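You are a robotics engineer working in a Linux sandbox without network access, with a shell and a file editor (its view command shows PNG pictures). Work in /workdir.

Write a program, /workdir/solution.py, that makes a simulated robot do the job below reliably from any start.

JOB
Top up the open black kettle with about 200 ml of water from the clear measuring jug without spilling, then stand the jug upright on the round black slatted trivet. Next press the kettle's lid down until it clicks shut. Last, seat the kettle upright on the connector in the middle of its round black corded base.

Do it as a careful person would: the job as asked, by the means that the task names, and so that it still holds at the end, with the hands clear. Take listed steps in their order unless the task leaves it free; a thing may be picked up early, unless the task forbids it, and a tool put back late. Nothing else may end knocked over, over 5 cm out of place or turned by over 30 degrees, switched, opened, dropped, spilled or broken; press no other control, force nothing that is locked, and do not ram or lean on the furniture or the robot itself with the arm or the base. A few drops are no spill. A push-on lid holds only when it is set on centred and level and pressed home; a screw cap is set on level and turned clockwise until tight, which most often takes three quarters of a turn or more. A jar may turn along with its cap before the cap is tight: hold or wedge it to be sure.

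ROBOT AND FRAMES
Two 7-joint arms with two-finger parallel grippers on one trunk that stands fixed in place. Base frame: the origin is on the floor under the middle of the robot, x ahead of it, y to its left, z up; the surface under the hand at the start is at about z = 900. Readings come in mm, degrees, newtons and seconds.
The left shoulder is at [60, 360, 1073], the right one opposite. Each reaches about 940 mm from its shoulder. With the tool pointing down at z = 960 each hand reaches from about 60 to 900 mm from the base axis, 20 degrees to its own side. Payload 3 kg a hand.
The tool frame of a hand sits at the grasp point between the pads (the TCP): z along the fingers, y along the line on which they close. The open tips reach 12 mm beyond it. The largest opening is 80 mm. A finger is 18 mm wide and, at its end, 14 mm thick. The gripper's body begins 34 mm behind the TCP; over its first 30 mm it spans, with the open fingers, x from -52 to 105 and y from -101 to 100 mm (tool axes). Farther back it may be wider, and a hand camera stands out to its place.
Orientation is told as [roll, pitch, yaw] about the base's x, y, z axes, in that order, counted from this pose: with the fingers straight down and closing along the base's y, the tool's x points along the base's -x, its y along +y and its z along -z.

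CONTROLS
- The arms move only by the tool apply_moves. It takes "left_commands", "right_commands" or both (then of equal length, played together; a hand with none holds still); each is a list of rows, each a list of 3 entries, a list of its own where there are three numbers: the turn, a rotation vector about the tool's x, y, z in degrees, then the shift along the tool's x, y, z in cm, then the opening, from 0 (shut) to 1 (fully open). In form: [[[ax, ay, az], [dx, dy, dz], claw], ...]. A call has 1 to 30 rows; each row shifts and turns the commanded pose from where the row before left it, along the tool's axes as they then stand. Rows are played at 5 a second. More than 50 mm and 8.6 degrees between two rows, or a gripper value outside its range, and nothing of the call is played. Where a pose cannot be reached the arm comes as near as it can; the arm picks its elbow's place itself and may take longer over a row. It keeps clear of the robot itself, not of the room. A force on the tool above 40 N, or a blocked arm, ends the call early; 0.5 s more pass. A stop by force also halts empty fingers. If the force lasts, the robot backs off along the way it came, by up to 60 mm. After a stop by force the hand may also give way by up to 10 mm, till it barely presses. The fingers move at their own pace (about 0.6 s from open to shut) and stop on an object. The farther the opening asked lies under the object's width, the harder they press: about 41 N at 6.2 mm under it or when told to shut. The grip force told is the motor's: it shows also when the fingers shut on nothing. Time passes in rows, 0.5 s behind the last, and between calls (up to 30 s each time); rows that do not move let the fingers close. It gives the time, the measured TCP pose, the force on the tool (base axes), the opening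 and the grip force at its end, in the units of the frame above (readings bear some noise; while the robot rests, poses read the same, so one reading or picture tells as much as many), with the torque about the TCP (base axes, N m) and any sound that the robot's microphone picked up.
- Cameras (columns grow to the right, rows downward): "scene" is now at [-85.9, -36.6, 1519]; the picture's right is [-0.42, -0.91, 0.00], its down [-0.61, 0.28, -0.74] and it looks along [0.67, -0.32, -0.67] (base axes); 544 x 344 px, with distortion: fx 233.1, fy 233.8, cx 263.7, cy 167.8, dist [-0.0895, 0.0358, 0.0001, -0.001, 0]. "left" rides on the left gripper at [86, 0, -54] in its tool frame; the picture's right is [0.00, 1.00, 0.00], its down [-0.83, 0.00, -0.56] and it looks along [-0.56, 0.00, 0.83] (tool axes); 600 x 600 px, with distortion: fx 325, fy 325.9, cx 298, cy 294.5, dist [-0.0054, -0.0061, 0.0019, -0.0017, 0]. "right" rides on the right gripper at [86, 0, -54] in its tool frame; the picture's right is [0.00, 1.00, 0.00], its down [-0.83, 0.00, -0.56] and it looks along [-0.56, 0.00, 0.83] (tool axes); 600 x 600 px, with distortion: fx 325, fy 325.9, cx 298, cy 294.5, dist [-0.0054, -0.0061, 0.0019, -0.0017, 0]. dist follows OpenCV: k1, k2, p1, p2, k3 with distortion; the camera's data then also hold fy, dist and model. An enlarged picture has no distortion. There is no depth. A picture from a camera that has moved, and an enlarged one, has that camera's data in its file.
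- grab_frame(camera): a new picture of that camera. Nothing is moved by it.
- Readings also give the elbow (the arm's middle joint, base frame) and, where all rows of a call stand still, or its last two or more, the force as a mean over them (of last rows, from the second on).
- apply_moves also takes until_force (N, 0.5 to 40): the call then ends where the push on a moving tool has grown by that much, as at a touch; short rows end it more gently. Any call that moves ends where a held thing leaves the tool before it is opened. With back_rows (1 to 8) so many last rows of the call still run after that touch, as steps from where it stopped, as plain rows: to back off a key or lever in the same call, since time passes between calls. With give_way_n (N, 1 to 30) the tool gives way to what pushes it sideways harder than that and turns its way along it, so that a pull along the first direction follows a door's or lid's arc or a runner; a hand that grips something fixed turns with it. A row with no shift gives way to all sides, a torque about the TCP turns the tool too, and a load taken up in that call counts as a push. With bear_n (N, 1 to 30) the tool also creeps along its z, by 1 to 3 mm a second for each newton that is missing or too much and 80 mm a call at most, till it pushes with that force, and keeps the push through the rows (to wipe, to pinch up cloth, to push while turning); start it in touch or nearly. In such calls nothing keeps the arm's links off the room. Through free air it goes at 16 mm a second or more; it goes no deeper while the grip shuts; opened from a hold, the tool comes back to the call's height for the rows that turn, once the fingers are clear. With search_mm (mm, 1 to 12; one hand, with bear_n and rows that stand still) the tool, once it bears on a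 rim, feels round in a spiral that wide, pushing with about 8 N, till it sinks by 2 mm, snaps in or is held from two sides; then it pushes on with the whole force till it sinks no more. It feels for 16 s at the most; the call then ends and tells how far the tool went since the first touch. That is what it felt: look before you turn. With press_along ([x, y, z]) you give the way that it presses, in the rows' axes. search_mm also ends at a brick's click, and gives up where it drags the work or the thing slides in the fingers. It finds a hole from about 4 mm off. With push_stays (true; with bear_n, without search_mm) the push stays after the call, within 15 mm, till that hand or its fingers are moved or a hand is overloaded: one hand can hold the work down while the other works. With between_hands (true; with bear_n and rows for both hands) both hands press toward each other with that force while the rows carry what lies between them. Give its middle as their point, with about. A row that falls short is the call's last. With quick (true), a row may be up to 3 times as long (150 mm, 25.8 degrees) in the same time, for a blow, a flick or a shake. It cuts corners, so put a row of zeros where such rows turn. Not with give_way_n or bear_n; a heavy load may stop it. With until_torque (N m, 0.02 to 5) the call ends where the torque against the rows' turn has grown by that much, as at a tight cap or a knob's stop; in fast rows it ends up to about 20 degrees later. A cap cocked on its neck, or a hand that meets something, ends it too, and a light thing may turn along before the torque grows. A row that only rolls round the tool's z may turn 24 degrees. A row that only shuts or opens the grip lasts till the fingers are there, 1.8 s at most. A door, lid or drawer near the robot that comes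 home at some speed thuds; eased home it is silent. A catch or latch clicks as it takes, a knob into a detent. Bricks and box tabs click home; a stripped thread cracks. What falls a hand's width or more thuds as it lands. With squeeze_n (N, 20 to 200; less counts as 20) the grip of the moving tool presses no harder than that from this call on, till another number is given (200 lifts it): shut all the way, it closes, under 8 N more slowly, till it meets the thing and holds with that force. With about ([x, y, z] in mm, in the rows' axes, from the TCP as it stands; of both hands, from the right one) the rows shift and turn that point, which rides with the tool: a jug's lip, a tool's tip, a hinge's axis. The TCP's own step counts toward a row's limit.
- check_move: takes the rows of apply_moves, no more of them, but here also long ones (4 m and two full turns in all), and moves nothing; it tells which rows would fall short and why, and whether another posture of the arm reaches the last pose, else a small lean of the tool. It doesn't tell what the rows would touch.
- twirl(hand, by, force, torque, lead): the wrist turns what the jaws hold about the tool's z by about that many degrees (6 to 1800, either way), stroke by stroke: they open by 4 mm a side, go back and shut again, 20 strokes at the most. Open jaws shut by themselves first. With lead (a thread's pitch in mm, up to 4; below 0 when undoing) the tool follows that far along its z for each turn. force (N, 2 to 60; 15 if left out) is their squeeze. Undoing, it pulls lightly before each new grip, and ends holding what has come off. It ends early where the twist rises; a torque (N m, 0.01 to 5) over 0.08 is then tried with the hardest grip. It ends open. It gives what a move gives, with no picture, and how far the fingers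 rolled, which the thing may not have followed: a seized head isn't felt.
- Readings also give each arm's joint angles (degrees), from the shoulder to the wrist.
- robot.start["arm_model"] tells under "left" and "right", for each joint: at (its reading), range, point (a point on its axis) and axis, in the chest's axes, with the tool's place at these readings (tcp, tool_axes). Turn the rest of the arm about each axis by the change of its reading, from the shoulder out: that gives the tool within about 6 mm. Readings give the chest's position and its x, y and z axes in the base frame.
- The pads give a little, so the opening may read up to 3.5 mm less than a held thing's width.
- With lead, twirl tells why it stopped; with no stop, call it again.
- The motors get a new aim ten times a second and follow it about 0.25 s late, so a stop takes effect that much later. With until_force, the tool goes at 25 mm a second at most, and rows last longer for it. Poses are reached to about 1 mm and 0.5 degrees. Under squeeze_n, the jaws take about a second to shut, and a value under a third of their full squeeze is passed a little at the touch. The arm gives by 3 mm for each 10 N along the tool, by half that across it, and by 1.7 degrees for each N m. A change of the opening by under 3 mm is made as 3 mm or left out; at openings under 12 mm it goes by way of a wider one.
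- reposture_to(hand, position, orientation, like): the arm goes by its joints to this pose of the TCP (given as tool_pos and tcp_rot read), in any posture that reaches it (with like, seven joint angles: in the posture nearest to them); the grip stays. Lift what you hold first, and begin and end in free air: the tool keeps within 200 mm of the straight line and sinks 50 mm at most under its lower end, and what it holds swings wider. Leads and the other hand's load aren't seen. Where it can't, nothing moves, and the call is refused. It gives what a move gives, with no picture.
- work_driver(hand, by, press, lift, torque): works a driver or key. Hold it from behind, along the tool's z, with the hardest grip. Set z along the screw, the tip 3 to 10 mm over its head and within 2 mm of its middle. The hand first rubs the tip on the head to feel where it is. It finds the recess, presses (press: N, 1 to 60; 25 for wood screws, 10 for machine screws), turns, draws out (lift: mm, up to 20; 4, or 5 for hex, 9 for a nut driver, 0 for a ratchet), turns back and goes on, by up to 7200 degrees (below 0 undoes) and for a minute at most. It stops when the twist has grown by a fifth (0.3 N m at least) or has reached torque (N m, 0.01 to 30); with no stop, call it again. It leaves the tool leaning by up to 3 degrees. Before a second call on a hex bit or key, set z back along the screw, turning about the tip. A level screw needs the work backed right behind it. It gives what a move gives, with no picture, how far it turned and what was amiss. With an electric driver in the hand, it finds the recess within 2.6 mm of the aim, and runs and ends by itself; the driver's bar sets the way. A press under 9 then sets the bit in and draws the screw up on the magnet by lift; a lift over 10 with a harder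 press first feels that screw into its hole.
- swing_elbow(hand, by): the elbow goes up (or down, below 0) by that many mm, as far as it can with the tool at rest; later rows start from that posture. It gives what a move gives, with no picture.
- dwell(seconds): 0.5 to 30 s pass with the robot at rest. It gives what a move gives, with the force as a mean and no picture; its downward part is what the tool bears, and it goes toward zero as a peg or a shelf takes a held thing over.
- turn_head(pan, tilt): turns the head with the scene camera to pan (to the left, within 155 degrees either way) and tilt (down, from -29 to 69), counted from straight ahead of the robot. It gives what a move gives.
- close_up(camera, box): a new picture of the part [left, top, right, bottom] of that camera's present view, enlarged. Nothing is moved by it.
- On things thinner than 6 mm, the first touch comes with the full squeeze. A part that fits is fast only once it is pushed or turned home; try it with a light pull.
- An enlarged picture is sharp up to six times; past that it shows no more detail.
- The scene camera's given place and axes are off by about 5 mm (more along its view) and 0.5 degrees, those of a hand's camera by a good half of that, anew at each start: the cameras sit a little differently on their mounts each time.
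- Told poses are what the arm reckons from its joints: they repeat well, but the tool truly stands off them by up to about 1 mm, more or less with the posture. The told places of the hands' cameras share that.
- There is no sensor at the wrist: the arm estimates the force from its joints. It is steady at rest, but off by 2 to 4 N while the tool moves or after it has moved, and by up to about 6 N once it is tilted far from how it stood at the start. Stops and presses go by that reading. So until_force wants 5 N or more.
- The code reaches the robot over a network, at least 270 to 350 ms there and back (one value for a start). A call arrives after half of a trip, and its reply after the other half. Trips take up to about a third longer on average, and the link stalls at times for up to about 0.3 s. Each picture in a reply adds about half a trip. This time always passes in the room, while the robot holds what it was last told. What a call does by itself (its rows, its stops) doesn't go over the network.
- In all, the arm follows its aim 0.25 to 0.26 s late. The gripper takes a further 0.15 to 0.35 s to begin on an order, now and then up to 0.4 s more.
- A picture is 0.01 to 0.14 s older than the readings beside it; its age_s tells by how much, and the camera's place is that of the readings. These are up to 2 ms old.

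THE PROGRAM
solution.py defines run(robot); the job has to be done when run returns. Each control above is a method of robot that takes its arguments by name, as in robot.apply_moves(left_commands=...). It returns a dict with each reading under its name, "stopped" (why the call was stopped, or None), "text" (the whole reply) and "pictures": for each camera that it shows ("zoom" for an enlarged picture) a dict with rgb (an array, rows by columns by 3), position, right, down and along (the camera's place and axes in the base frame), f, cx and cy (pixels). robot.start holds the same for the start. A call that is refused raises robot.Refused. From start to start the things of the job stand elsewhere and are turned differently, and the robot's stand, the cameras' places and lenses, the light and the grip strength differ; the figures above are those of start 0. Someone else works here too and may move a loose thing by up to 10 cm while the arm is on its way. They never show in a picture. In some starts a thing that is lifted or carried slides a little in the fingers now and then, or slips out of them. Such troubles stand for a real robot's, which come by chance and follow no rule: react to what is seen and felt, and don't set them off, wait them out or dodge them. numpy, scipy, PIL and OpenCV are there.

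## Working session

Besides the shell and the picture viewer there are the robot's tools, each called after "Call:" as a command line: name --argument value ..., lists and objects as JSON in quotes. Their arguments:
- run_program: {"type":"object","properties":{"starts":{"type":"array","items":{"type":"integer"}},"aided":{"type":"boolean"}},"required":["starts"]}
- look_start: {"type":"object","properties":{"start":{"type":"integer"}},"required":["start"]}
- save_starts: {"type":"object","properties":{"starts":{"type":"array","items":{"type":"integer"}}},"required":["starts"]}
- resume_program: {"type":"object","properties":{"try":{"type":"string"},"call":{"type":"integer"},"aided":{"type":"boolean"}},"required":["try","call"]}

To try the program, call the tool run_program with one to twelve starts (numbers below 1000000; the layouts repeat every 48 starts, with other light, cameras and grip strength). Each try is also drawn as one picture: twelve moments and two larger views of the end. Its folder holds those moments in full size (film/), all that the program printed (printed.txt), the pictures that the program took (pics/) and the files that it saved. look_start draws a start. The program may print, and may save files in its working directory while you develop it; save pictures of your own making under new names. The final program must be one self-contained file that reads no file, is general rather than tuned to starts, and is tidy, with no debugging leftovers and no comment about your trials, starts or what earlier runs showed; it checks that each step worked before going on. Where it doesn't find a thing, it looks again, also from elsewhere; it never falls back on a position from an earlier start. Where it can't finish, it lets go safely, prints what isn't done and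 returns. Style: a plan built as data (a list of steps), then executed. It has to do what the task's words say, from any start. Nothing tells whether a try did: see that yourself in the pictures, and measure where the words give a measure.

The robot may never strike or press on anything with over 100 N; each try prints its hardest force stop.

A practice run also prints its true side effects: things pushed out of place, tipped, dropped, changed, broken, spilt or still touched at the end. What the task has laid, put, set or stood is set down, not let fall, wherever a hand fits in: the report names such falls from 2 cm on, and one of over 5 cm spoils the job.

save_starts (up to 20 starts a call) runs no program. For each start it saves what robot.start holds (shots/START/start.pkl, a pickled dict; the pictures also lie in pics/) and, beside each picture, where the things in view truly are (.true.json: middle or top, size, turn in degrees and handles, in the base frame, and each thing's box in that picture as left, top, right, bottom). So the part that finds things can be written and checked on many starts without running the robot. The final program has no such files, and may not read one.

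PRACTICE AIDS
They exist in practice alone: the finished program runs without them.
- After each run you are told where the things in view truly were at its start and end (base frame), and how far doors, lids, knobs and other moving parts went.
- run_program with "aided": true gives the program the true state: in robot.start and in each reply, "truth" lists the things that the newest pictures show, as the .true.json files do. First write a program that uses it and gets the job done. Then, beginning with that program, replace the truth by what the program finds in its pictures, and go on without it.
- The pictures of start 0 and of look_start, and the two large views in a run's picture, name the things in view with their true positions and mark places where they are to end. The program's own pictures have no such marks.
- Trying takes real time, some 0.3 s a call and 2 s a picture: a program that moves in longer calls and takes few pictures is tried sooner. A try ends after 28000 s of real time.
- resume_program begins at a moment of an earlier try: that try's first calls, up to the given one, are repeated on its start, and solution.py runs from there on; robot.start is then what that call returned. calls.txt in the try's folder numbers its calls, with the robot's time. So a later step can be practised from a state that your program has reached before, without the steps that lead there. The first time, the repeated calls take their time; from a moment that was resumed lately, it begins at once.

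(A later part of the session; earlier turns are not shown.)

```bash
cd /workdir; cat src/f_job.py src/g_steps.py
```

```text
# ---------------------------------------------------------------- the job

Approach = namedtuple("Approach", "hand grip route")
REST = np.array([-40.0, -25, 0, 110, 0, 95, 0])
ALL_TURNS = range(0, 360, 20)
SURE = {"jug": 0.62, "kettle": 0.62, "trivet": 0.6, "base": 0.6}


class Job:
    """What is known of the scene, and the moves that the steps are made of."""

    def __init__(self, robot):
        self.body = Body(robot)
        self.mounts, self.things = {}, {}
        self.hob = None
        self.lid_open = True
        self.hand = self.grip = self.held = None
        self.first_fill = self.fill = None

    # Looking

    def view(self, hand):
        view = View(self.body.call("grab_frame", camera=hand)["pictures"][hand], self.mounts[hand])
        view.hide([carry(self.body.tool(hand), solid) for solid in hand_solids(self.body.width(hand))])
        view.hide_balls(self.arm(OTHER[hand]))
        return view

    def shape(self, name):
        return SHAPES[name if name != "kettle" else "open kettle" if self.lid_open else "shut kettle"]

    def find(self, name, views, low, high, z=COUNTER):
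        """The pose of a thing that stands between two corners of the counter, or None."""
        disc = name in ("trivet", "base")
        for t, share, count in search(self.shape(name), views, low, high, z, [0] if disc else ALL_TURNS):
            if share > SURE[name] and count > 40 and not (disc and (stripes_on(t, views) > 0.06) != (name == "trivet")):
                return t
        return None

    def locate(self, name, hands):
        """Looks for a thing round where it was last seen. Returns how far from there it is."""
        was = self.things[name]
        t = self.find(name, [self.view(hand) for hand in hands], was[:2, 3] - 120, was[:2, 3] + 120, was[2, 3])
        if t is None:
            raise Trouble(f"the {name} is not where it was")
        self.things[name] = t
        return np.linalg.norm(carry(t, [[0, 0, 0], [60, 0, 0]] * np.ones(3)) - carry(was, np.array([[0, 0, 0], [60, 0, 0]])),
                              axis=1).max()

    def watch(self, hand, name, clear_of=NO_BALLS, screen=NO_BALLS):
        """Takes a hand to where its camera has a good view of a thing."""
        other = self.arm(OTHER[hand])
        room = self.room(hand, np.vstack([other, clear_of]))
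        height, slopes = {"jug": (100, [55, 70, 88]), "kettle": (130, [35, 55])}.get(name, (20, [40, 60, 80]))
        lookouts = room.lookouts(self.body.joints(hand), name, self.things[name][:3, 3] + height * UP,
                                 [330, 450, 600], slopes, screen if len(screen) else other)
        for goal in lookouts[:10]:
            if self.body.take_posture(self.room(hand, other), goal):
                return
        self.rest(hand)

    def feel_grip(self, hands):
        """Measures how the held thing lies in the fingers. Returns the views that it went by."""
        views = [self.view(hand) for hand in hands]
        tool = self.body.tool(self.hand)
        t, share, _ = in_hand(self.shape(self.held), self.grip, tool, views)
        if share < 0.4 or self.body.width(self.hand) < 4:
            raise Trouble(f"the {self.held} is not in the hand")
        self.grip = np.linalg.inv(t) @ tool
        return views

    # Planning

    def arm(self, hand):
        return swept_by(hand, self.body.joints(hand)[None])

    def room(self, hand, other_arm=NO_BALLS, things=None):
        things = things or {name: t for name, t in self.things.items() if name != self.held}
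        if self.held and self.hand != hand:
            things = {**things, self.held: self.load()}
        return Room(hand, room_posts(things, self.lid_open), room_blocks(self.hob), other_arm)

    def load(self):
        return self.body.tool(self.hand) @ np.linalg.inv(self.grip)

    def approach(self, name, hands, grips, legs_for, lift, things=None, least=0):
        """The hand, grip and route that suit best to take a thing and go on by the legs for that grip, or None."""
        things, found = things or self.things, []
        for hand in hands:
            room = self.room(hand, things=things)
            for grip in grips:
                first = backed(place_of(things[name]), grip, REACH_IN)
                route = best_route(room, room.postures(pose_at(first) @ grip, [name]), first,
                                   taking_legs(name, grip, lift) + legs_for(grip), least)
                if route:
                    found.append(Approach(hand, grip, route))
        return max(found, key=lambda a: a.route.ease - a.route.cost, default=None)

    def for_pouring(self, things, least=0):
        return self.approach("jug", ["right"], POURING_GRIPS, lambda grip: pouring_legs(things, grip), HOVER, things, least)

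    def for_seating(self, least=0):
        return self.approach("kettle", ["left"], CARRYING_GRIPS, lambda grip: seating_legs(self.things, grip), HOVER,
                             least=least)

    # Moving

    def rest(self, hand):
        if not self.body.take_posture(self.room(hand, self.arm(OTHER[hand])), REST):
            raise Trouble(f"no free way for the {hand} arm")

    def make_way(self, hand, swept):
        """Gets the other arm out of the way of this one."""
        if gap_to_balls(self.arm(OTHER[hand]), swept) < 30:
            self.rest(OTHER[hand])

    def go(self, hand, route, legs):
        """Brings an arm to the start of a route, with the other one clear of its first legs."""
        self.make_way(hand, swept_by(hand, np.vstack(route.trail[:legs + 1])))
        for _ in range(2):
            if self.body.take_posture(self.room(hand, self.arm(OTHER[hand])), route.trail[0][0]):
                return
            self.rest(OTHER[hand])
        raise Trouble(f"no free way for the {hand} arm")

    def take(self, name, approach, lift):
        """Grips a thing by its handle, after a last look at it, and lifts it a little."""
        if approach is None:
            raise Trouble(f"the {name} is out of reach")
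        hand, grip, route = approach
        self.body.set_claw(hand, 0.7)
        self.go(hand, route, 2)
        self.watch(OTHER[hand], name, swept_by(hand, np.vstack(route.trail[:3])))
        if self.locate(name, [hand, OTHER[hand]]) > 15:
            raise Trouble(f"the {name} has been moved")
        place = place_of(self.things[name])
        self.hand, self.grip = hand, grip
        self.body.follow(hand, grip, [backed(place, grip, REACH_IN - 10), place], 15)
        self.body.set_claw(hand, 0.0)
        if not 4 < self.body.width(hand) < 32:
            raise Trouble(f"the fingers missed the {name}'s handle")
        self.held = name
        self.body.follow(hand, grip, [moved(place, lift * UP)], 8)

    def advance(self, legs, watching=None, speed=25.0):
        """Follows the first of the legs, by the way that suits the rest. The other hand may watch a thing meanwhile."""
        route = best_route(self.room(self.hand), [self.body.joints(self.hand)], place_of(self.load()), legs, -6)
        if route is None:
            raise Trouble(f"no free way with the {self.held}")
        swept = swept_by(self.hand, np.vstack(route.trail[:3]), legs[0].load)
        if watching:
            self.watch(OTHER[self.hand], watching, swept, swept_by(self.hand, route.trail[1][-1:], legs[0].load))
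        self.make_way(self.hand, swept)
        self.body.follow(self.hand, self.grip, route.ways[0], speed)

    def level(self):
        self.body.follow(self.hand, self.grip, [place_of(self.load()) * [1, 1, 1, 1, 0]], 10)

    def let_go(self):
        """Opens the fingers and draws them back."""
        if self.held:
            place = place_of(self.load())
            self.things[self.held] = pose_at([*place[:2], self.things[self.held][2, 3], place[3], 0])
        hand, self.hand, self.held = self.hand, None, None
        self.body.set_claw(hand, 0.7)
        self.body.shift(hand, -REACH_IN * self.body.tool(hand)[:3, 2])

    def look_at(self, name):
        """Finds a thing anew, from close by."""
        hand = "left" if self.things[name][1, 3] > -50 else "right"
        self.watch(hand, name)
        self.locate(name, [hand])

    def slide(self, name):
        """Slides a thing over the counter toward where it is handy."""
        approach = self.approach(name, ["left", "right"], SLIDING_GRIPS[name],
                                 lambda grip: sliding_legs(name, self.hob, grip), 0)
        self.take(name, approach, 5)
        self.advance(sliding_legs(name, self.hob, self.grip), speed=15)
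        self.body.shift(self.hand, -5 * UP, 3)
        self.let_go()
        self.look_at(name)


# ---------------------------------------------------------------- the steps

SURVEYS = [{"right": (340, -290, 1400), "left": (370, 150, 1430)},
           {"right": (400, -150, 1420), "left": (500, 330, 1420)},
           {"right": (330, -420, 1380), "left": (430, 40, 1440)}]
# Until the hob is found: the counter with all that may stand on it, and wherever the hood may hang.
UNKNOWN_KITCHEN = np.array([MAST, [(150, -2000, 0), (2000, 2000, 1220)], [(520, -2000, 1620), (2000, -330, 3000)]])


def survey(job):
    body = job.body
    for survey_places in SURVEYS:
        views = []
        for hand, place in survey_places.items():
            room = Room(hand, {}, UNKNOWN_KITCHEN, job.arm(OTHER[hand]))
            goals = room.postures(pose(place, about(1, 12) @ TOOL_DOWN))
            body.take_posture(room, min(goals, key=lambda q: np.linalg.norm(q - body.joints(hand)), default=body.joints(hand)))
        for hand in survey_places:
            if hand not in job.mounts:
                picture = body.call("grab_frame", camera=hand)["pictures"][hand]
                job.mounts[hand] = true_mount([picture, body.robot.start["pictures"][hand]], body.width(hand))[0]
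            views.append(job.view(hand))
        if job.hob is None:
            hob, share, _ = search(SHAPES["hob"], views, (340, -600), (760, -100), COUNTER, [0])[0]
            job.hob = hob[:3, 3] if share > 0.6 else None
        if job.hob is None:
            continue
        for name in ("kettle", "jug", "trivet", "base"):
            if name not in job.things:
                t = job.find(name, views, *(WORKTOP + job.hob[:2]))
                if t is not None:
                    job.things[name] = t
        if len(job.things) == 4:
            return
    raise Trouble("not all things were found")


def arrange_for_pouring(job):
    for _ in range(5):
        if job.for_pouring(job.things, 4):
            return
        awkward = awkwardness("kettle", job.hob, place_of(job.things["kettle"]))
        with_handy_jug = {**job.things, "jug": pose_at(handy_place("jug", job.hob))}
        job.slide("jug" if awkward < 3 or job.for_pouring(with_handy_jug, 4) else "kettle")


def gauge(job):
    """The water in the jug that is held over the counter."""
    job.feel_grip([job.hand])
    job.level()
    job.body.call("dwell", seconds=2)
    view = job.feel_grip([job.hand])[0]
    volume, clearness = water_in(job.load(), view)
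    if clearness < 0.1:
        raise Trouble("the water level is not to be seen")
    return volume


def tip_jug(job, tilt):
    kettle, yaw = job.things["kettle"], place_of(job.load())[3]

    def tip(tilts, speed):
        job.body.follow(job.hand, job.grip, [pouring_place(kettle, yaw, t) for t in tilts], speed)

    tip([20, 35, 46], 20)
    job.feel_grip([job.hand])
    tip(np.linspace(48, tilt, 6), 4)
    job.body.call("dwell", seconds=4)
    job.feel_grip([job.hand])
    print("tilt", tilt, place_of(job.load())[4].round(2))
    tip([60, 48], 15)
    job.body.call("dwell", seconds=1)
    tip([35, 20], 20)


def pour(job):
    job.take("jug", job.for_pouring(job.things), HOVER)
    job.fill = job.first_fill = gauge(job)
    for tilt in TILTS:
        job.advance(pouring_legs(job.things, job.grip), "kettle")
        while job.locate("kettle", ["left"]) > 15:
            job.advance(pouring_legs(job.things, job.grip), "kettle")
        tip_jug(job, tilt)
        job.advance(pouring_legs(job.things, job.grip)[2:])
        job.fill = gauge(job)
        print("fill", job.first_fill, job.fill)


def stand_jug(job):
    job.advance(trivet_legs(job.things, job.grip), "trivet")
    while job.locate("trivet", ["left"]) > 15:
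        job.advance(trivet_legs(job.things, job.grip), "trivet")
    job.feel_grip([job.hand])
    place = np.r_[job.things["trivet"][:2, 3], TRIVET_TOP, place_of(job.load())[3], 0]
    job.body.follow(job.hand, job.grip, [moved(place, 15 * UP)], 10)
    job.body.follow(job.hand, job.grip, [moved(place, -1.5 * UP)], 3)
    job.things["jug"] = pose_at(place)
    job.let_go()
    job.locate("jug", ["right"])
    if math.dist(job.things["jug"][:2, 3], place[:2]) > 20:
        raise Trouble("the jug is not in the middle of the trivet")


def lid_legs(kettle):
    """Down behind the open lid, forward over the mouth to swing it down, and down on its knob."""
    def through(*points):
        return leg(lambda p: [[np.r_[point, p[3:]] for point in carry(kettle, np.array(points, float))]],
                   pose([0, 0, 0], TOOL_DOWN), touching=["kettle"])

    return [through((105, 0, 306)), through((60, 0, 306), (25, 0, 300), (-12, 0, 275)),
            through((-12, 0, 226)), through((-12, 0, 310))]


def shut_lid(job):
    body, grip, found = job.body, pose([0, 0, 0], TOOL_DOWN), []
    above = carry(job.things["kettle"], np.array([[105.0, 0, 360]]))[0]
    for hand in OTHER:
        room = job.room(hand)
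        for yaw in range(0, 360, 45):
            first = np.r_[above, yaw, 0]
            route = best_route(room, room.postures(pose_at(first) @ grip, ["kettle"], 4), first, lid_legs(job.things["kettle"]))
            if route:
                found.append(Approach(hand, grip, route))
    if not found:
        raise Trouble("the lid is out of reach")
    hand, _, route = max(found, key=lambda a: a.route.ease - 0.003 * np.linalg.norm(a.route.trail[0] - body.joints(a.hand)))
    job.go(hand, route, 4)
    job.watch(OTHER[hand], "kettle", swept_by(hand, np.vstack(route.trail)))
    if job.locate("kettle", [OTHER[hand]]) > 15:
        raise Trouble("the kettle has been moved")
    body.set_claw(hand, 0.0)
    down, swing, press, up = (next(iter(part.ways(route.place))) for part in lid_legs(job.things["kettle"]))
    body.follow(hand, grip, down, 15)
    body.follow(hand, grip, swing, 6)
    body.call("dwell", seconds=1)
    pressed = body.follow(hand, grip, press, 4, until_force=10)
    height = body.tool(hand)[2, 3] - COUNTER
    print("lid", pressed, height)
    body.follow(hand, grip, up, 15)
    body.set_claw(hand, 0.7)
    job.lid_open = not pressed or height > 243
    if job.lid_open:
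        raise Trouble("the lid did not shut")


def arrange_for_seating(job):
    job.look_at("base")
    job.look_at("kettle")
    for _ in range(3):
        if job.for_seating(4):
            return
        job.slide("kettle")


def seat_kettle(job):
    body = job.body
    job.take("kettle", job.for_seating(), HOVER)
    job.feel_grip(["left", "right"])
    job.level()
    job.advance(seating_legs(job.things, job.grip), "base")
    job.locate("base", ["right"])
    job.feel_grip(["left", "right"])
    place = np.r_[job.things["base"][:2, 3], KETTLE_SEAT, place_of(job.load())[3], 0]
    body.follow(job.hand, job.grip, [moved(place, 20 * UP)], 10)
    job.feel_grip(["left", "right"])
    body.follow(job.hand, job.grip, [moved(place, 18 * UP), moved(place, -5 * UP)], 3)
    job.feel_grip(["left", "right"])
    job.things["kettle"] = pose_at(place)
    job.let_go()
    job.locate("kettle", ["left", "right"])


def clear_hands(job):
    for hand in OTHER:
        job.rest(hand)


PLAN = [
    ("find the jug, kettle, trivet and base", survey),
    ("bring jug and kettle within reach", arrange_for_pouring),
    ("pour 200 ml into the kettle", pour),
    ("stand the jug on the trivet", stand_jug),
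    ("press the lid shut", shut_lid),
    ("bring the kettle within reach", arrange_for_seating),
    ("seat the kettle on its base", seat_kettle),
    ("take the hands clear", clear_hands),
]


def run(robot):
    job = Job(robot)
    for i, (what, step) in enumerate(PLAN):
        try:
            step(job)
        except Trouble as trouble:
            print(f"{what}: {trouble}")
            return
```

```bash
cd /workdir; cat src/d_vision.py; cat src/z_debug.py; cat /tmp/x.py
```

```text
# ---------------------------------------------------------------- seeing
# Each thing is found by laying the edges of its shape on the edges in the pictures.

def ring(radius, z, count=40):
    return heading(np.linspace(0, 360, count, endpoint=False)) * np.reshape(radius, (-1, 1)) + z * UP


def spouted_ring(radius, z, spout, count=72):
    off_spout = np.linspace(-180, 180, count, endpoint=False)
    return ring(radius + spout * np.exp(-(off_spout / 17.2) ** 2), z, count)


def turned(profile):
    return np.vstack([ring(radius, z) for radius, z in profile])


def box(low, high):
    return np.array([[x, y, z] for x in (low[0], high[0]) for y in (low[1], high[1]) for z in (low[2], high[2])], float)


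def tube(points, radius):
    ball = np.vstack([ring(radius * math.cos(a), radius * math.sin(a), 12) for a in np.linspace(-1.3, 1.3, 7)])
    return [np.vstack([ball + a, ball + b]) for a, b in zip(points, points[1:])]


def lid_frame(angle):
    return pose([63, 0, 198], about(1, angle))


def kettle_solids(lid_angle):
    handle = [(62, 179), (100, 179), (120, 163), (125, 120), (126, 65), (113, 46), (80, 36)]
    lid = [turned([(52, -8), (59, 0), (36, 5)]).clip([-42.5, -60, -60], 60) + [-62, 0, 0],
           turned([(12.3, 18), (12.3, 21.5), (8, 26)]) + [-75, 0, 0]]
    return ([turned([(76.5, 0), (78.8, 5), (69.6, 100), (57.5, 196)]),
             np.vstack([spouted_ring(57.5, 196, 18.5)[32:41], [-62, 0, 157]]),
             carry(pose_at([0, 0, 0, -60, 0]), box((97, -12, 20), (125.5, 12, 24)))]
            + tube(np.insert(handle, 1, 0, axis=1), 11.4) + [carry(lid_frame(lid_angle), part) for part in lid])


def both_fingers(parts, width):
    return [(np.array(part, float) + [0, width / 2, 0]) * [1, side, 1] for part in parts for side in (1, -1)]


def hand_solids(width):
    fingers = [box((-10, -1, -10), (10, 16, 12.5)),
               np.vstack([box((-11, 5, -14), (10, 18, -6)), box((-13, 4, -40), (13, 30, -24))])]
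    return both_fingers(fingers, width) + [box((-34, -60, -60), (24, 60, -34))]


# The borders on a finger, in the tool frame with the pad's face at y = 0.
FINGER_BORDERS = [[(8.0, 2.0, 10.4), (8.1, 13.0, 10.6)], [(8.4, 9.6, 9.5), (8.5, 9.6, -4.0)],
                  [(8.6, 14.5, 9.0), (8.9, 14.4, -4.5)], [(6.4, 8.8, -4.9), (-8.6, 8.6, -5.1)],
                  [(-9.4, 7.5, -4.9), (-9.0, 1.5, -5.0)], [(8.5, 16.6, -6.1), (10.6, 24.2, -21.0)],
                  [(-10.0, 9.0, -6.2), (-10.6, 16.9, -20.5)], [(9.4, 12.2, -22.9), (-7.6, 11.7, -23.2)]]
# A shape has dark solids, seen by their outline; dark lines; or borders of any contrast.
SHAPES = {
    "jug": {"lines": [np.vstack([spouted_ring(58.75, 144.5, 12)] * 2)[:73]]},
    "open kettle": {"solids": kettle_solids(82)},
    "shut kettle": {"solids": kettle_solids(0)},
    "trivet": {"solids": [turned([(88, 11), (90, 14.5), (88, 18)])]},
    "base": {"solids": [turned([(88, 2), (90, 5), (90, 22)])]},
    "hob": {"solids": [box((0, -580, 2), (470, 0, 4))]},
}


def shape_in(t, shape):
    return {kind: [carry(t, part) for part in parts] for kind, parts in shape.items()}


class View:
    """A picture, the camera's true pose, and a mask of the parts that are not to be trusted."""

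    def __init__(self, picture, mount=np.eye(4)):
        axes = np.column_stack([picture["right"], picture["down"], picture["along"]])
        self.told = pose(picture["position"], Rotation.from_matrix(axes).as_matrix())
        self.pose = self.told @ mount
        self.focal = np.array([picture["f"], picture.get("fy", picture["f"])])
        self.centre = np.array([picture["cx"], picture["cy"]])
        self.lens = picture.get("dist", np.zeros(5))
        self.rgb = cv2.GaussianBlur(picture["rgb"].astype(np.float32), (0, 0), 0.6)
        self.light = self.rgb.max(2)
        self.clear = np.ones(self.light.shape, np.uint8)

    def project(self, points):
        p = (points - self.pose[:3, 3]) @ self.pose[:3, :3]
        xy = (p[..., :2] / np.maximum(p[..., 2:], 5)).clip(-1.6, 1.6)
        x, y, r2 = xy[..., :1], xy[..., 1:], (xy ** 2).sum(-1, keepdims=True)
        k1, k2, p1, p2 = self.lens[:4]
        bent = xy * (1 + k1 * r2 + k2 * r2 ** 2 + 2 * p1 * y + 2 * p2 * x) + r2 * [p2, p1]
        return self.centre + self.focal * bent

    def draw(self, mask, points, value):
        if ((points - self.pose[:3, 3]) @ self.pose[:3, 2]).max() > 20:
            cv2.fillConvexPoly(mask, cv2.convexHull(np.round(self.project(points)).astype(np.int32)), value)

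    def hide(self, solids):
        for points in solids:
            self.draw(self.clear, points, 0)

    def hide_balls(self, balls):
        self.hide([tube([ball[:3]] * 2, 0.9 * ball[3])[0] for ball in balls
                   if (ball[:3] - self.pose[:3, 3]) @ self.pose[:3, 2] > ball[3] / 2])

    def sample(self, image, pixels):
        flat = pixels.reshape(-1, pixels.shape[-2], 2).astype(np.float32)
        values = np.vstack([cv2.remap(image, part, None, cv2.INTER_LINEAR)
                            for part in np.array_split(flat, len(flat) // 30000 + 1)])
        return values.reshape(pixels.shape[:-1] + image.shape[2:])

    def sees(self, pixels, normals):
        return (self.sample(self.clear, pixels + 3 * normals) > 0) & (self.sample(self.clear, pixels - 3 * normals) > 0)


def spread_along(points, pixels, spacing):
    """Points at an even spacing along a line as it is pictured, and its normals there."""
    steps = np.diff(pixels, axis=0)
    ends = np.r_[0, np.cumsum(np.linalg.norm(steps, axis=1) + 1e-9)]
    at = np.arange(spacing / 2, ends[-1], spacing)
    i = np.searchsorted(ends, at) - 1
    share = ((at - ends[i]) / (ends[i + 1] - ends[i]))[:, None]
    return points[i] + share * (points[i + 1] - points[i]), unit(steps[i])[:, ::-1] * [1, -1]


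def edges(shape, t, view, spacing=4.0):
    """Points of a shape that show as edges in a view, in its own frame, and their outward normals in the picture."""
    found = [spread_along(line, view.project(carry(t, line)), spacing)
             for line in shape.get("lines", []) + shape.get("borders", [])]
    covered = np.zeros(view.light.shape, np.uint8)
    for solid in shape.get("solids", []):
        pixels = view.project(carry(t, solid))
        hull = cv2.convexHull(pixels.astype(np.float32), returnPoints=False)[:, 0]
        hull = np.r_[hull, hull[0]]
        found.append(spread_along(solid[hull], pixels[hull], spacing))
        view.draw(covered, carry(t, solid), 1)
    points, normals = (np.vstack(part) for part in zip(*found))
    if not len(points):
        return points, normals
    outside = view.sample(covered, view.project(carry(t, points)) + 3 * normals) == 0
    return points[outside], normals[outside]


def contrast(shape, view, pixels, normals, gap):
    """How much the picture looks like the shape's kind of edge at these pixels, from 0 to 1, and in grey levels."""
    inner, outer = (view.sample(view.light, pixels + side * gap * normals) for side in (-1, 1))
    if "lines" in shape:
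        outer = np.minimum(inner, outer)
        inner = sum(view.sample(view.light, pixels + side * gap * normals) for side in (-0.3, 0, 0.3)) / 3
    change = abs(outer - inner) if "borders" in shape else outer - inner
    return np.maximum(change, 0) / (np.maximum(inner, outer) + 25), change


def pixels_per_mm(view, points):
    return view.focal[0] / np.median(np.linalg.norm(points - view.pose[:3, 3], axis=-1))


def matches(shape, t, view, reach):
    """Edge points of the shape, their normals, the nearest edges found in the picture, and how clear these are."""
    points, normals = edges(shape, t, view)
    pixels = view.project(carry(t, points))
    seen = view.sees(pixels, normals) if len(points) else np.zeros(0, bool)
    points, normals, pixels = points[seen], normals[seen], pixels[seen]
    if not len(points):
        return points, normals, pixels, np.zeros(0)
    offsets = np.arange(-reach, reach + 0.1, 0.25)
    probes = pixels[:, None] + offsets[:, None] * normals[:, None]
    gap = max(2.2, 2.6 * pixels_per_mm(view, carry(t, points))) if "lines" in shape else 1.2
    strength, change = contrast(shape, view, probes, normals[:, None], gap)
    peak = np.zeros(change.shape, bool)
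    peak[:, 1:-1] = (change[:, 1:-1] >= change[:, :-2]) & (change[:, 1:-1] > change[:, 2:])
    worth = peak * np.minimum(strength, 0.35) * (1 - 0.5 * (offsets / reach) ** 2)
    best, row = worth.argmax(1), np.arange(len(points))
    return points, normals, probes[row, best], np.clip(peak[row, best] * strength[row, best] / 0.12 - 0.3, 0, 1)


def nudged(t, change):
    return t @ pose(change[..., :3], Rotation.from_rotvec(change[..., 3:], degrees=True).as_matrix())


def refine(shape, guess, views, leeway, reaches=(9, 7, 5, 4, 3, 3)):
    """The pose that lays the shape's edges best on the pictures, the share of them that fit, and their count.

    leeway says how far the pose may be from the guess, along and about the thing's own axes.
    """
    change, leeway = np.zeros(6), np.maximum(leeway, 1e-4)
    for reach in reaches:
        pairs = [(view, *matches(shape, nudged(guess, change), view, reach)) for view in views]
        clearness = np.concatenate([pair[4] for pair in pairs])

        def misses(c):
            return np.concatenate([((view.project(carry(nudged(guess, c), points)) - found) * normals).sum(1)
                                   for view, points, normals, found, _ in pairs])

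        for _ in range(3):
            miss = misses(change)
            slope = np.column_stack([(misses(change + 0.05 * e) - miss) / 0.05 for e in np.eye(6)])
            weight = 0.3 * clearness / (1 + (miss / (0.25 * reach)) ** 2)
            change -= np.linalg.solve(slope.T * weight @ slope + np.diag(leeway ** -2.0),
                                      slope.T * weight @ miss + change / leeway ** 2)
    fitting = (clearness > 0.3) & (abs(misses(change)) < 2)
    return nudged(guess, change), fitting.sum() / max(len(fitting), 1), len(fitting)


def likeness(shape, t, nearby, views):
    """A rough score for each of many poses near t."""
    score, total = np.zeros(len(nearby)), 10
    for view in views:
        points, normals = edges(shape, t, view, 8)
        if len(points):
            scale = pixels_per_mm(view, carry(t, points))
            pixels = view.project(carry(nearby, points))
            if "lines" in shape:
                gap = max(2.4, 2.6 * scale)
                strength = np.max([contrast(shape, view, pixels + side * gap * normals, normals, gap)[0]
                                   for side in (-0.6, 0, 0.6)], 0).clip(0, 0.25)
            else:
                strength = contrast(shape, view, pixels, normals, np.clip(6 * scale, 4, 12))[0].clip(0, 0.6)
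            seen = view.sees(pixels, normals)
            score, total = score + (strength * seen).sum(1), total + (0.25 + 0.75 * seen).sum(1)
    return score / total


def search(shape, views, low, high, z, yaws):
    """Fits (pose, share, count) of an upright shape between two corners of the counter, the likeliest first."""
    step = 5 if "lines" in shape else 10
    near = pose(grid(*[np.arange(-40, 40, step) + step / 2] * 2, [0]))
    found = []
    for x, y, yaw in grid(np.arange(low[0], high[0], 80) + 40, np.arange(low[1], high[1], 80) + 40, yaws):
        t = pose_at([x, y, z, yaw, 0])
        score = likeness(shape, t, near @ t, views)
        found.append((score.max(), near[score.argmax()] @ t))
    chosen = []
    for _, t in sorted(found, key=lambda f: -f[0]):
        if len(chosen) < 8 and all(math.dist(t[:2, 3], c[:2, 3]) > 25 or abs(turn_between(t, c)[2]) > 25 for c in chosen):
            chosen.append(t)
    fits = [settle(shape, t, views, len(yaws) > 1) for t in chosen]
    return sorted(fits, key=lambda fit: -fit[1] * fit[2] / (fit[2] + 30))


def settle(shape, guess, views, turning):
    """The best upright fit close to a guess."""
    if turning:
        nearby = nudged(guess, grid([-3, 0, 3], [-3, 0, 3], [0], [0], [0], np.arange(-12, 13, 3)))
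        guess = nearby[likeness(shape, guess, nearby, views).argmax()]
    return refine(shape, guess, views, [20, 20, 0, 0, 0, 20 * turning])


def in_hand(shape, grip, tool, views):
    """The fit of a held thing, which may have swivelled and slid between the pads."""
    to_tool = np.linalg.inv(grip)
    shape = shape_in(to_tool, shape)
    slides = np.arange(-12, 13, 2)
    nearby = nudged(tool, grid(slides, [0], slides, [0], np.arange(-21, 22, 1.5), [0]))
    guess = nearby[likeness(shape, tool, nearby, views).argmax()]
    t, share, count = refine(shape, guess, views, [5, 2, 5, 3, 6, 3], (12, 9, 7, 5, 4, 3))
    return t @ to_tool, share, count


def stripes_on(t, views):
    """How strongly a dark disc is striped."""
    across = np.arange(-46, 46.1, 2)
    points = carry(t, grid(across, across, [18]))
    stripes = []
    for view in views:
        pixels = view.project(points)
        if view.sample(view.clear, pixels).mean() > 0.9:
            patch = view.sample(view.light, pixels).reshape(len(across), -1)
            stripes.append(abs(patch - cv2.GaussianBlur(patch, (0, 0), 4)).mean() / np.median(view.light))
    return max(stripes, default=0)


def jug_bore(z):
    return 47.5 + 0.069 * z


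def water_in(jug, view):
    """The volume in the upright jug, from the level at which the water's edge shows best, and how well it does."""
    levels = np.arange(6, 90, 0.25)
    around = heading(np.arange(0, 360, 3))
    depth = levels[:, None] - jug_bore(levels)[:, None] * (around @ jug[2, :3]) / jug[2, 2]
    pixels = view.project(carry(jug, (jug_bore(depth) + 1)[..., None] * around + depth[..., None] * UP))
    normals = unit(pixels - pixels.mean(1, keepdims=True))
    inner, outer = (np.log(view.sample(view.rgb, pixels + side * 1.5 * normals) + 10) for side in (-1, 1))
    darker = outer - inner
    score = (darker[..., 0].clip(0, 0.25) + 2 * (darker[..., 0] - darker[..., 2]).clip(-0.05, 0.08)).mean(1)
    level = levels[score.argmax()]
    return math.pi * (level - 3.5) * jug_bore((level + 3.5) / 2) ** 2 / 1000, score.max()


def true_mount(pictures, width):
    """Where a hand's camera really sits, from where it is told to, judged by the fingers in its pictures."""
    shape = shape_in(np.linalg.inv(CAMERA_MOUNT), {"borders": both_fingers(FINGER_BORDERS, width)})
    views = [View({**picture, "position": np.zeros(3), "right": [1, 0, 0], "down": [0, 1, 0], "along": UP})
             for picture in pictures]
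    shifts = grid(*[np.arange(-11, 11.1, 0.8)] * 2, np.arange(-15, 15.1, 1.5))[:, None]
    points, normals = edges(shape, np.eye(4), views[0], 8)
    score = np.min([contrast(shape, view, view.project(points + shifts), normals, 2.5)[0] for view in views], 0)
    guess = pose(shifts[np.minimum(score, 0.3).sum(1).argmax(), 0])
    fingers, share, _ = refine(shape, guess, views, [5, 5, 5, 0.3, 0.3, 0.3], (4, 3, 3, 2.5))
    return np.linalg.inv(fingers), share




# ---- dev only
import pickle,time as _time
np.set_printoptions(suppress=True,precision=1,linewidth=200)
LOG=open('log.txt','w');DATA=[];_J=[]
def note(*a): print(*a,file=LOG,flush=True)
def true_things(r):
    T={t['name']:t for t in r.get('truth',[])};o={}
    for n,k,off in(('jug','measuring jug',15.5),('kettle','kettle',31.5)):
        if k in T: o[n]=np.r_[np.array(T[k]['centre'][:2])-off*heading(T[k]['yaw'])[:2],T[k]['foot_top_z'][0],T[k]['yaw'],T[k]['tilt']]
    for n,k in(('trivet','trivet'),('base','kettle base')):
        if k in T: o[n]=np.r_[T[k].get('top',T[k].get('centre')),0,0]
    return o
TRUTH={}
_call=Body.call
def call(self,name,**a):
    try: r=_call(self,name,**a)
    except Trouble as e:
        note('   ! refused',name,str(e)[-60:],a.get('hand'),self.joints(a.get('hand','left')),'->',np.array(a.get('like',0)),np.array(a.get('position',0)),'other',self.joints(OTHER[a.get('hand','left')]));raise
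    if name=='grab_frame': TRUTH.update(true_things(r))
    elif r.get('stopped') or 'heard' in r['text'] or 'out of reach' in r['text']: note('   !',name,r.get('stopped'),[l[:200] for l in r['text'].split('\n') if 'heard' in l or 'reach' in l])
    if name=='reposture_to':
        d=self.joints(a['hand'])-a['like']
        if abs(d).max()>8: note('   ! posture off',np.array(a['like']),d)
    CALLS[0]+=1
    return r
CALLS=[0];Body.call=call
def logged(name,fmt):
    f=globals()[name]
    def g(*a,**k):
        r=f(*a,**k);fmt(r,*a,**k);return r
    globals()[name]=g
def shname(sh): return next((k for k,v in SHAPES.items() if v is sh),'?')
def f_search(r,sh,views,*a):
    n=shname(sh).split()[-1];note('  search',shname(sh),' | '.join('%s %.2f %d'%(place_of(t)[[0,1,3]],s,c) for t,s,c in r[:2]),'err',(place_of(r[0][0])-TRUTH[n])[[0,1,3]] if n in TRUTH else '')
    keep('search',shname(sh),views,r[0][0])
def f_hand(r,sh,grip,tool,views):
    n=shname(sh).split()[-1];d=np.linalg.inv(grip)@np.linalg.inv(r[0])@tool
    note('  in_hand',n,place_of(r[0]),'roll %.1f'%math.degrees(math.asin(r[0][2,1])),'%.2f %d'%r[1:],'moved',np.r_[d[:3,3],turn_between(np.eye(4),d)],'true',TRUTH.get(n))
    keep('hand',shname(sh),views,r[0],grip,tool)
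def keep(kind,sh,views,t,*more):
    DATA.append((kind,sh,[dict(v.__dict__,rgb=cv2.imencode('.jpg',v.rgb.astype(np.uint8),[1,97])[1],light=None,clear=cv2.imencode('.png',v.clear)[1]) for v in views],t,*more));note('     #%d call %d'%(len(DATA)-1,CALLS[0]))
logged('search',f_search);logged('in_hand',f_hand)
logged('water_in',lambda r,j,v:note('  water %.0f %.2f'%r))
def method(name,fmt):
    f=getattr(Job,name)
    def g(self,*a,**k):
        t=_time.time();r=f(self,*a,**k);fmt(self,r,_time.time()-t,*a,**k);return r
    setattr(Job,name,g)
method('approach',lambda s,r,t,name,*a,**k:note('  approach',name,'%.1fs'%t,None if r is None else (r.hand,r.grip[:3,3].tolist(),r.grip[:3,2].round(1).tolist(),'ease %.1f cost %.1f'%(r.route.ease,r.route.cost),r.route.place.round().tolist())))
method('take',lambda s,r,t,name,*a:note('  took',name,s.body.width(s.hand),s.body.reply[s.hand+'_grasp_force']))
method('advance',lambda s,r,t,*a,**k:note('  advanced',place_of(s.load()),s.body.joints(s.hand).round(),'w',s.body.width(s.hand)))
method('watch',lambda s,r,t,h,n,*a:note('  watch',h,n,s.body.tool(h)[:3,3].round(),'%.1fs'%t))
def wrapstep(what,step):
    def g(job):
        _J[:]=[job];note('==',what,'t',job.body.reply['t'],'call',CALLS[0])
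        try: return step(job)
        except Trouble as e: note('TROUBLE',e,'call',CALLS[0]);raise
    return what,g
PLAN[:]=[wrapstep(*p) for p in PLAN]
_run=run
def run(robot):
    try: _run(robot)
    finally: pickle.dump(DATA,open('data.pkl','wb'));note('end t',_J[0].body.reply['t'])
def peek(job):
    v=[job.view('right'),job.view('left')]
    r=in_hand(SHAPES['jug'],job.grip,job.body.tool('right'),v[1:]);note('   nominal',place_of(job.load()),'w',job.body.width('right'));return r[0],v[1]
def gauge(job):
    job.things['jug0']=job.things['jug'];job.things['jug']=job.load();j0=job.things.pop('jug0')
    job.watch('left','jug');job.things['jug']=j0
    t,v=peek(job);return water_in(t,v)[0]
def tip_jug(job, tilt):
    kettle, yaw = job.things["kettle"], place_of(job.load())[3]
    def tip(tilts, speed):
        job.body.follow(job.hand, job.grip, [pouring_place(kettle, yaw, t) for t in tilts], speed)
    tip([20, 35, 46], 20);peek(job)
    tip(np.linspace(48, tilt, 6), 4)
    job.body.call("dwell", seconds=4);peek(job)
    tip([60, 48], 15)
    job.body.call("dwell", seconds=1)
    tip([35, 20], 20)
Job.feel_grip=lambda s,h:peek(s) if s.held=='jug' else in_hand(s.shape(s.held),s.grip,s.body.tool(s.hand),[s.view(x) for x in h])
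TILTS=[63,66,69]
SURE['jug']=.4
```

```bash
cd /workdir; cat src/x1.py src/x2.py; ls runs/018_start5 | head -20; tail -60 solution.py; cat V.py | head -40; cat truths.py
```

```text
import pickle
np.set_printoptions(suppress=True,precision=1,linewidth=200)
def true_things(r):
    T={t['name']:t for t in r['truth']};o={}
    for n,k,off in(('jug','measuring jug',19),('kettle','kettle',28.6)):
        if k in T: o[n]=pose_at(np.r_[np.array(T[k]['centre'][:2])-off*heading(T[k]['yaw'])[:2],T[k]['foot_top_z'][0],T[k]['yaw'],0])
    for n,k in(('trivet','trivet'),('base','kettle base')):
        if k in T: o[n]=pose(np.r_[T[k].get('top',T[k].get('centre'))[:2],900])
    return o
def run(robot):
    b=Body(robot);T=true_things(robot.start);out={'truth':robot.start['truth'],'start':robot.start['pictures']}
    def room(h): 
        a,t=arm_balls(OTHER[h],b.joints(OTHER[h]));return Room(h,room_posts(T,True),np.vstack([a,balls_in(t,HAND_BALLS)]))
    def go(h,tool):
        r=room(h);qs=r.postures(tool);q=min(qs,key=lambda q:np.linalg.norm(q-b.joints(h)));t=b.reply['t']
        b.take_posture(r,q);print(h,q,b.joints(h)-q,b.reply['t']-t)
    def snap(k,c): out[k]=b.call('grab_frame',camera=c)['pictures'][c];out[k]['width']=b.width(c) if c!='scene' else 0;out[k]['tool']=b.tool(c) if c!='scene' else 0;out[k]['q']=(b.joints('left'),b.joints('right'))
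    go('right',pose([340,-290,1400],about(1,12)@TOOL_DOWN));snap('r','right')
    go('left',pose([370,150,1430],about(1,12)@TOOL_DOWN));snap('l','left')
    if abs(robot.start['left_tool_pos'][0]-464.4)<.2:
        go('right',pose([480,-250,1200],about(1,25)@TOOL_DOWN))
        for w in(1,.7,.4,.15):
            b.set_claw('right',w);b.call('dwell',seconds=1);snap('f%g'%w,'right')
        b.call('turn_head',pan=-25,tilt=0);snap('hood','scene')
    pickle.dump(out,open('data.pkl','wb'))


import pickle
np.set_printoptions(suppress=True,precision=1,linewidth=200)
def true_things(r):
    T={t['name']:t for t in r['truth']};o={}
    for n,k,off in(('jug','measuring jug',15.5),('kettle','kettle',31.5)):
        if k in T: o[n]=pose_at(np.r_[np.array(T[k]['centre'][:2])-off*heading(T[k]['yaw'])[:2],T[k]['foot_top_z'][0],T[k]['yaw'],0])
    for n,k in(('trivet','trivet'),('base','kettle base')):
        if k in T: o[n]=pose(np.r_[T[k].get('top',T[k].get('centre'))[:2],900])
    return o
def run(robot):
    b=Body(robot);T=true_things(robot.start);out={'truth':robot.start['truth'],'start':robot.start['pictures']}
    def room(h): 
        a,t=arm_balls(OTHER[h],b.joints(OTHER[h]));return Room(h,room_posts(T,True),room_blocks(np.array({0:[504,-450,900],1:[554,-350,900]}[int(abs(T['jug'][1,3]+437)>5)])),np.vstack([a,balls_in(t,HAND_BALLS)]))
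    def snap(k,c): out[k]=b.call('grab_frame',camera=c)['pictures'][c];out[k]['width']=b.width(c) if c!='scene' else 0;out[k]['tool']=b.tool(c) if c!='scene' else 0;out[k]['q']=(b.joints('left'),b.joints('right'));out[k]['hand']=c
    for h,n,z,d in(('right','jug',80,280),('left','kettle',150,380)):
        q0=b.joints(h)
        for slope,turns in((25,[-60]),(25,[60]),(35,[0]),(50,[120]),(50,[-120]),(55,[180]),(60,[0]),(88,range(0,360,45))):
            q=room(h).lookout(b.joints(h),n,T[n][:3,3]+z*UP,[d],[slope],turns)
            if q is None: print('none',n,slope,turns);continue
            t=b.reply['t']
            try: b.take_posture(room(h),q)
            except Trouble as e: print(e);continue
            snap((n,slope,turns[0]),h)
        b.take_posture(room(h),q0)
    pickle.dump(out,open('data.pkl','wb'))
calls.txt
data.pkl
film
film.png
log.txt
printed.txt
probe.pkl
solution.py
        note('   ! refused',name,str(e)[-60:],a.get('hand'),self.joints(a.get('hand','left')),'->',np.array(a.get('like',0)),np.array(a.get('position',0)),'other',self.joints(OTHER[a.get('hand','left')]));raise
    if name=='grab_frame': TRUTH.update(true_things(r))
    elif r.get('stopped') or 'heard' in r['text'] or 'out of reach' in r['text']: note('   !',name,r.get('stopped'),[l[:200] for l in r['text'].split('\n') if 'heard' in l or 'reach' in l])
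    if name=='reposture_to':
        d=self.joints(a['hand'])-a['like']
        if abs(d).max()>8: note('   ! posture off',np.array(a['like']),d)
    CALLS[0]+=1
    return r
CALLS=[0];Body.call=call
def logged(name,fmt):
    f=globals()[name]
    def g(*a,**k):
        r=f(*a,**k);fmt(r,*a,**k);return r
    globals()[name]=g
def shname(sh): return next((k for k,v in SHAPES.items() if v is sh),'?')
def f_search(r,sh,views,*a):
    n=shname(sh).split()[-1];note('  search',shname(sh),' | '.join('%s %.2f %d'%(place_of(t)[[0,1,3]],s,c) for t,s,c in r[:2]),'err',(place_of(r[0][0])-TRUTH[n])[[0,1,3]] if n in TRUTH else '')
    keep('search',shname(sh),views,r[0][0])
def f_hand(r,sh,grip,tool,views):
    n=shname(sh).split()[-1];d=np.linalg.inv(grip)@np.linalg.inv(r[0])@tool
    note('  in_hand',n,place_of(r[0]),'roll %.1f'%math.degrees(math.asin(r[0][2,1])),'%.2f %d'%r[1:],'moved',np.r_[d[:3,3],turn_between(np.eye(4),d)],'true',TRUTH.get(n))
    keep('hand',shname(sh),views,r[0],grip,tool)
def keep(kind,sh,views,t,*more):
    DATA.append((kind,sh,[dict(v.__dict__,rgb=cv2.imencode('.jpg',v.rgb.astype(np.uint8),[1,97])[1],light=None,clear=cv2.imencode('.png',v.clear)[1]) for v in views],t,*more));note('     #%d call %d'%(len(DATA)-1,CALLS[0]))
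logged('search',f_search);logged('in_hand',f_hand)
logged('water_in',lambda r,j,v:note('  water %.0f %.2f'%r))
def method(name,fmt):
    f=getattr(Job,name)
    def g(self,*a,**k):
        t=_time.time();r=f(self,*a,**k);fmt(self,r,_time.time()-t,*a,**k);return r
    setattr(Job,name,g)
method('approach',lambda s,r,t,name,*a,**k:note('  approach',name,'%.1fs'%t,None if r is None else (r.hand,r.grip[:3,3].tolist(),r.grip[:3,2].round(1).tolist(),'ease %.1f cost %.1f'%(r.route.ease,r.route.cost),r.route.place.round().tolist())))
method('take',lambda s,r,t,name,*a:note('  took',name,s.body.width(s.hand),s.body.reply[s.hand+'_grasp_force']))
method('advance',lambda s,r,t,*a,**k:note('  advanced',place_of(s.load()),s.body.joints(s.hand).round(),'w',s.body.width(s.hand)))
method('watch',lambda s,r,t,h,n,*a:note('  watch',h,n,s.body.tool(h)[:3,3].round(),'%.1fs'%t))
def wrapstep(what,step):
    def g(job):
        _J[:]=[job];note('==',what,'t',job.body.reply['t'],'call',CALLS[0])
        try: return step(job)
        except Trouble as e: note('TROUBLE',e,'call',CALLS[0]);raise
    return what,g
PLAN[:]=[wrapstep(*p) for p in PLAN]
_run=run
def run(robot):
    try: _run(robot)
    finally: pickle.dump(DATA,open('data.pkl','wb'));note('end t',_J[0].body.reply['t'])
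def probe(job):
    b=job.body;job.hob=np.array([554,-400,900]);job.things={k:pose_at([*v[:2],900,v[3],0]) for k,v in dict(jug=[388,-332,900,-21],kettle=[486,166,900,-63],trivet=[703,-244,0,0],base=[939,284,0,0]).items()}
    rng=np.random.default_rng(1);out=[]
    for i in range(260):
        h='left' if i<90 or i%2 else 'right';room=job.room(h,job.arm(OTHER[h]));q0=b.joints(h)
        qs=q0+rng.uniform(-40,40,(200,7))*[1,.7,1,1,1,1,1]
        e=room.ease(q0+np.linspace(0,1,8)[1:,None,None]*(qs-q0)).min(0);qs=qs[e>8]
        if not len(qs): continue
        g=np.array([gap_to_balls(swept_by(h,q[None]),job.arm(OTHER[h])) for q in qs]);k=abs(g-rng.uniform(40,230)).argmin();q=qs[k]
        tool=tool_at(h,q);ang=Rotation.from_matrix(tool[:3,:3]@TOOL_DOWN).as_euler('xyz',degrees=True);o=b.joints(OTHER[h])
        try: b.call('reposture_to',hand=h,position=tool[:3,3].tolist(),orientation=ang.tolist(),like=q.tolist());out.append((h,q0,q,o,g[k],b.joints(h),''))
        except Trouble as e: out.append((h,q0,q,o,g[k],None,str(e)))
    pickle.dump(out,open('probe.pkl','wb'))
PLAN[:]=[wrapstep('probe',probe)]
import pickle,time,sys,glob
for f in('a_geom','b_arm','c_things','d_vision'): exec(open(f'/workdir/src/{f}.py').read())
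from truths import layout,NS,load
np.set_printoptions(suppress=True,precision=1,linewidth=200)
def overlay(view,items,scale=1,reach=3,gamma=.7,box=None):
    im=(255*(view.rgb/255).clip(0,1)**gamma).astype(np.uint8);im[view.clear==0]=im[view.clear==0]//2+np.uint8([0,0,60])
    im=cv2.resize(im,None,fx=scale,fy=scale,interpolation=cv2.INTER_CUBIC)
    for shape,t in items:
        p,n,f,c=matches(shape,t,view,reach);u=view.project(carry(t,p))
        for a,b,n_,k in zip(u,f,n,c):
            ok=k>.3 and abs((a-b)@n_)<2
            cv2.circle(im,tuple(((a+.5)*scale-.5).round().astype(int).tolist()),1,(0,255,0) if ok else (255,0,255),-1)
    return im
def sheet(ims,cols,out='v/m.png',size=None):
    if size: ims=[cv2.resize(i,size,interpolation=cv2.INTER_AREA) for i in ims]
    H=max(i.shape[0] for i in ims);W=max(i.shape[1] for i in ims)
    ims=[cv2.copyMakeBorder(i,0,H-i.shape[0],0,W-i.shape[1],0) for i in ims]
    while len(ims)%cols: ims.append(ims[0]*0)
    cv2.imwrite(out,np.vstack([np.hstack(ims[i:i+cols]) for i in range(0,len(ims),cols)])[...,::-1])
def vec(t): return np.r_[t[:3,3],turn_between(np.eye(4),t)]
import json,glob,pickle,os,numpy as np,math
def load(n):
    T={}
    for f in glob.glob(f'/workdir/shots/{n}/pics/*.true.json'):
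        for t in json.load(open(f))['things']: T[t['name']]=t
    return T
def hd(a): return np.array([math.cos(math.radians(a)),math.sin(math.radians(a))])
def layout(n):
    T=load(n);o={}
    j=T.get('measuring jug');k=T.get('kettle')
    if j:o['jug']=np.r_[np.array(j['centre'][:2])-15.5*hd(j['yaw']),900,j['yaw']]
    if k:o['kettle']=np.r_[np.array(k['centre'][:2])-31.5*hd(k['yaw']),900,k['yaw']]
    for a,b in(('trivet','trivet'),('base','kettle base')):
        if b in T:o[a]=np.r_[T[b].get('top',T[b].get('centre')),T[b]['yaw']]
    return o
NS=sorted(int(x) for x in os.listdir('/workdir/shots'))
if __name__=='__main__':
    for n in NS:
        T=load(n);o=layout(n)
        print(n,[k for k in('jug','kettle','trivet','base') if k not in o],o.get('base'),T.get('tap spout',{}).get('pivot'),T.get('hob power key',{}).get('centre'),T.get('kettle base plug',{}).get('centre'))
```

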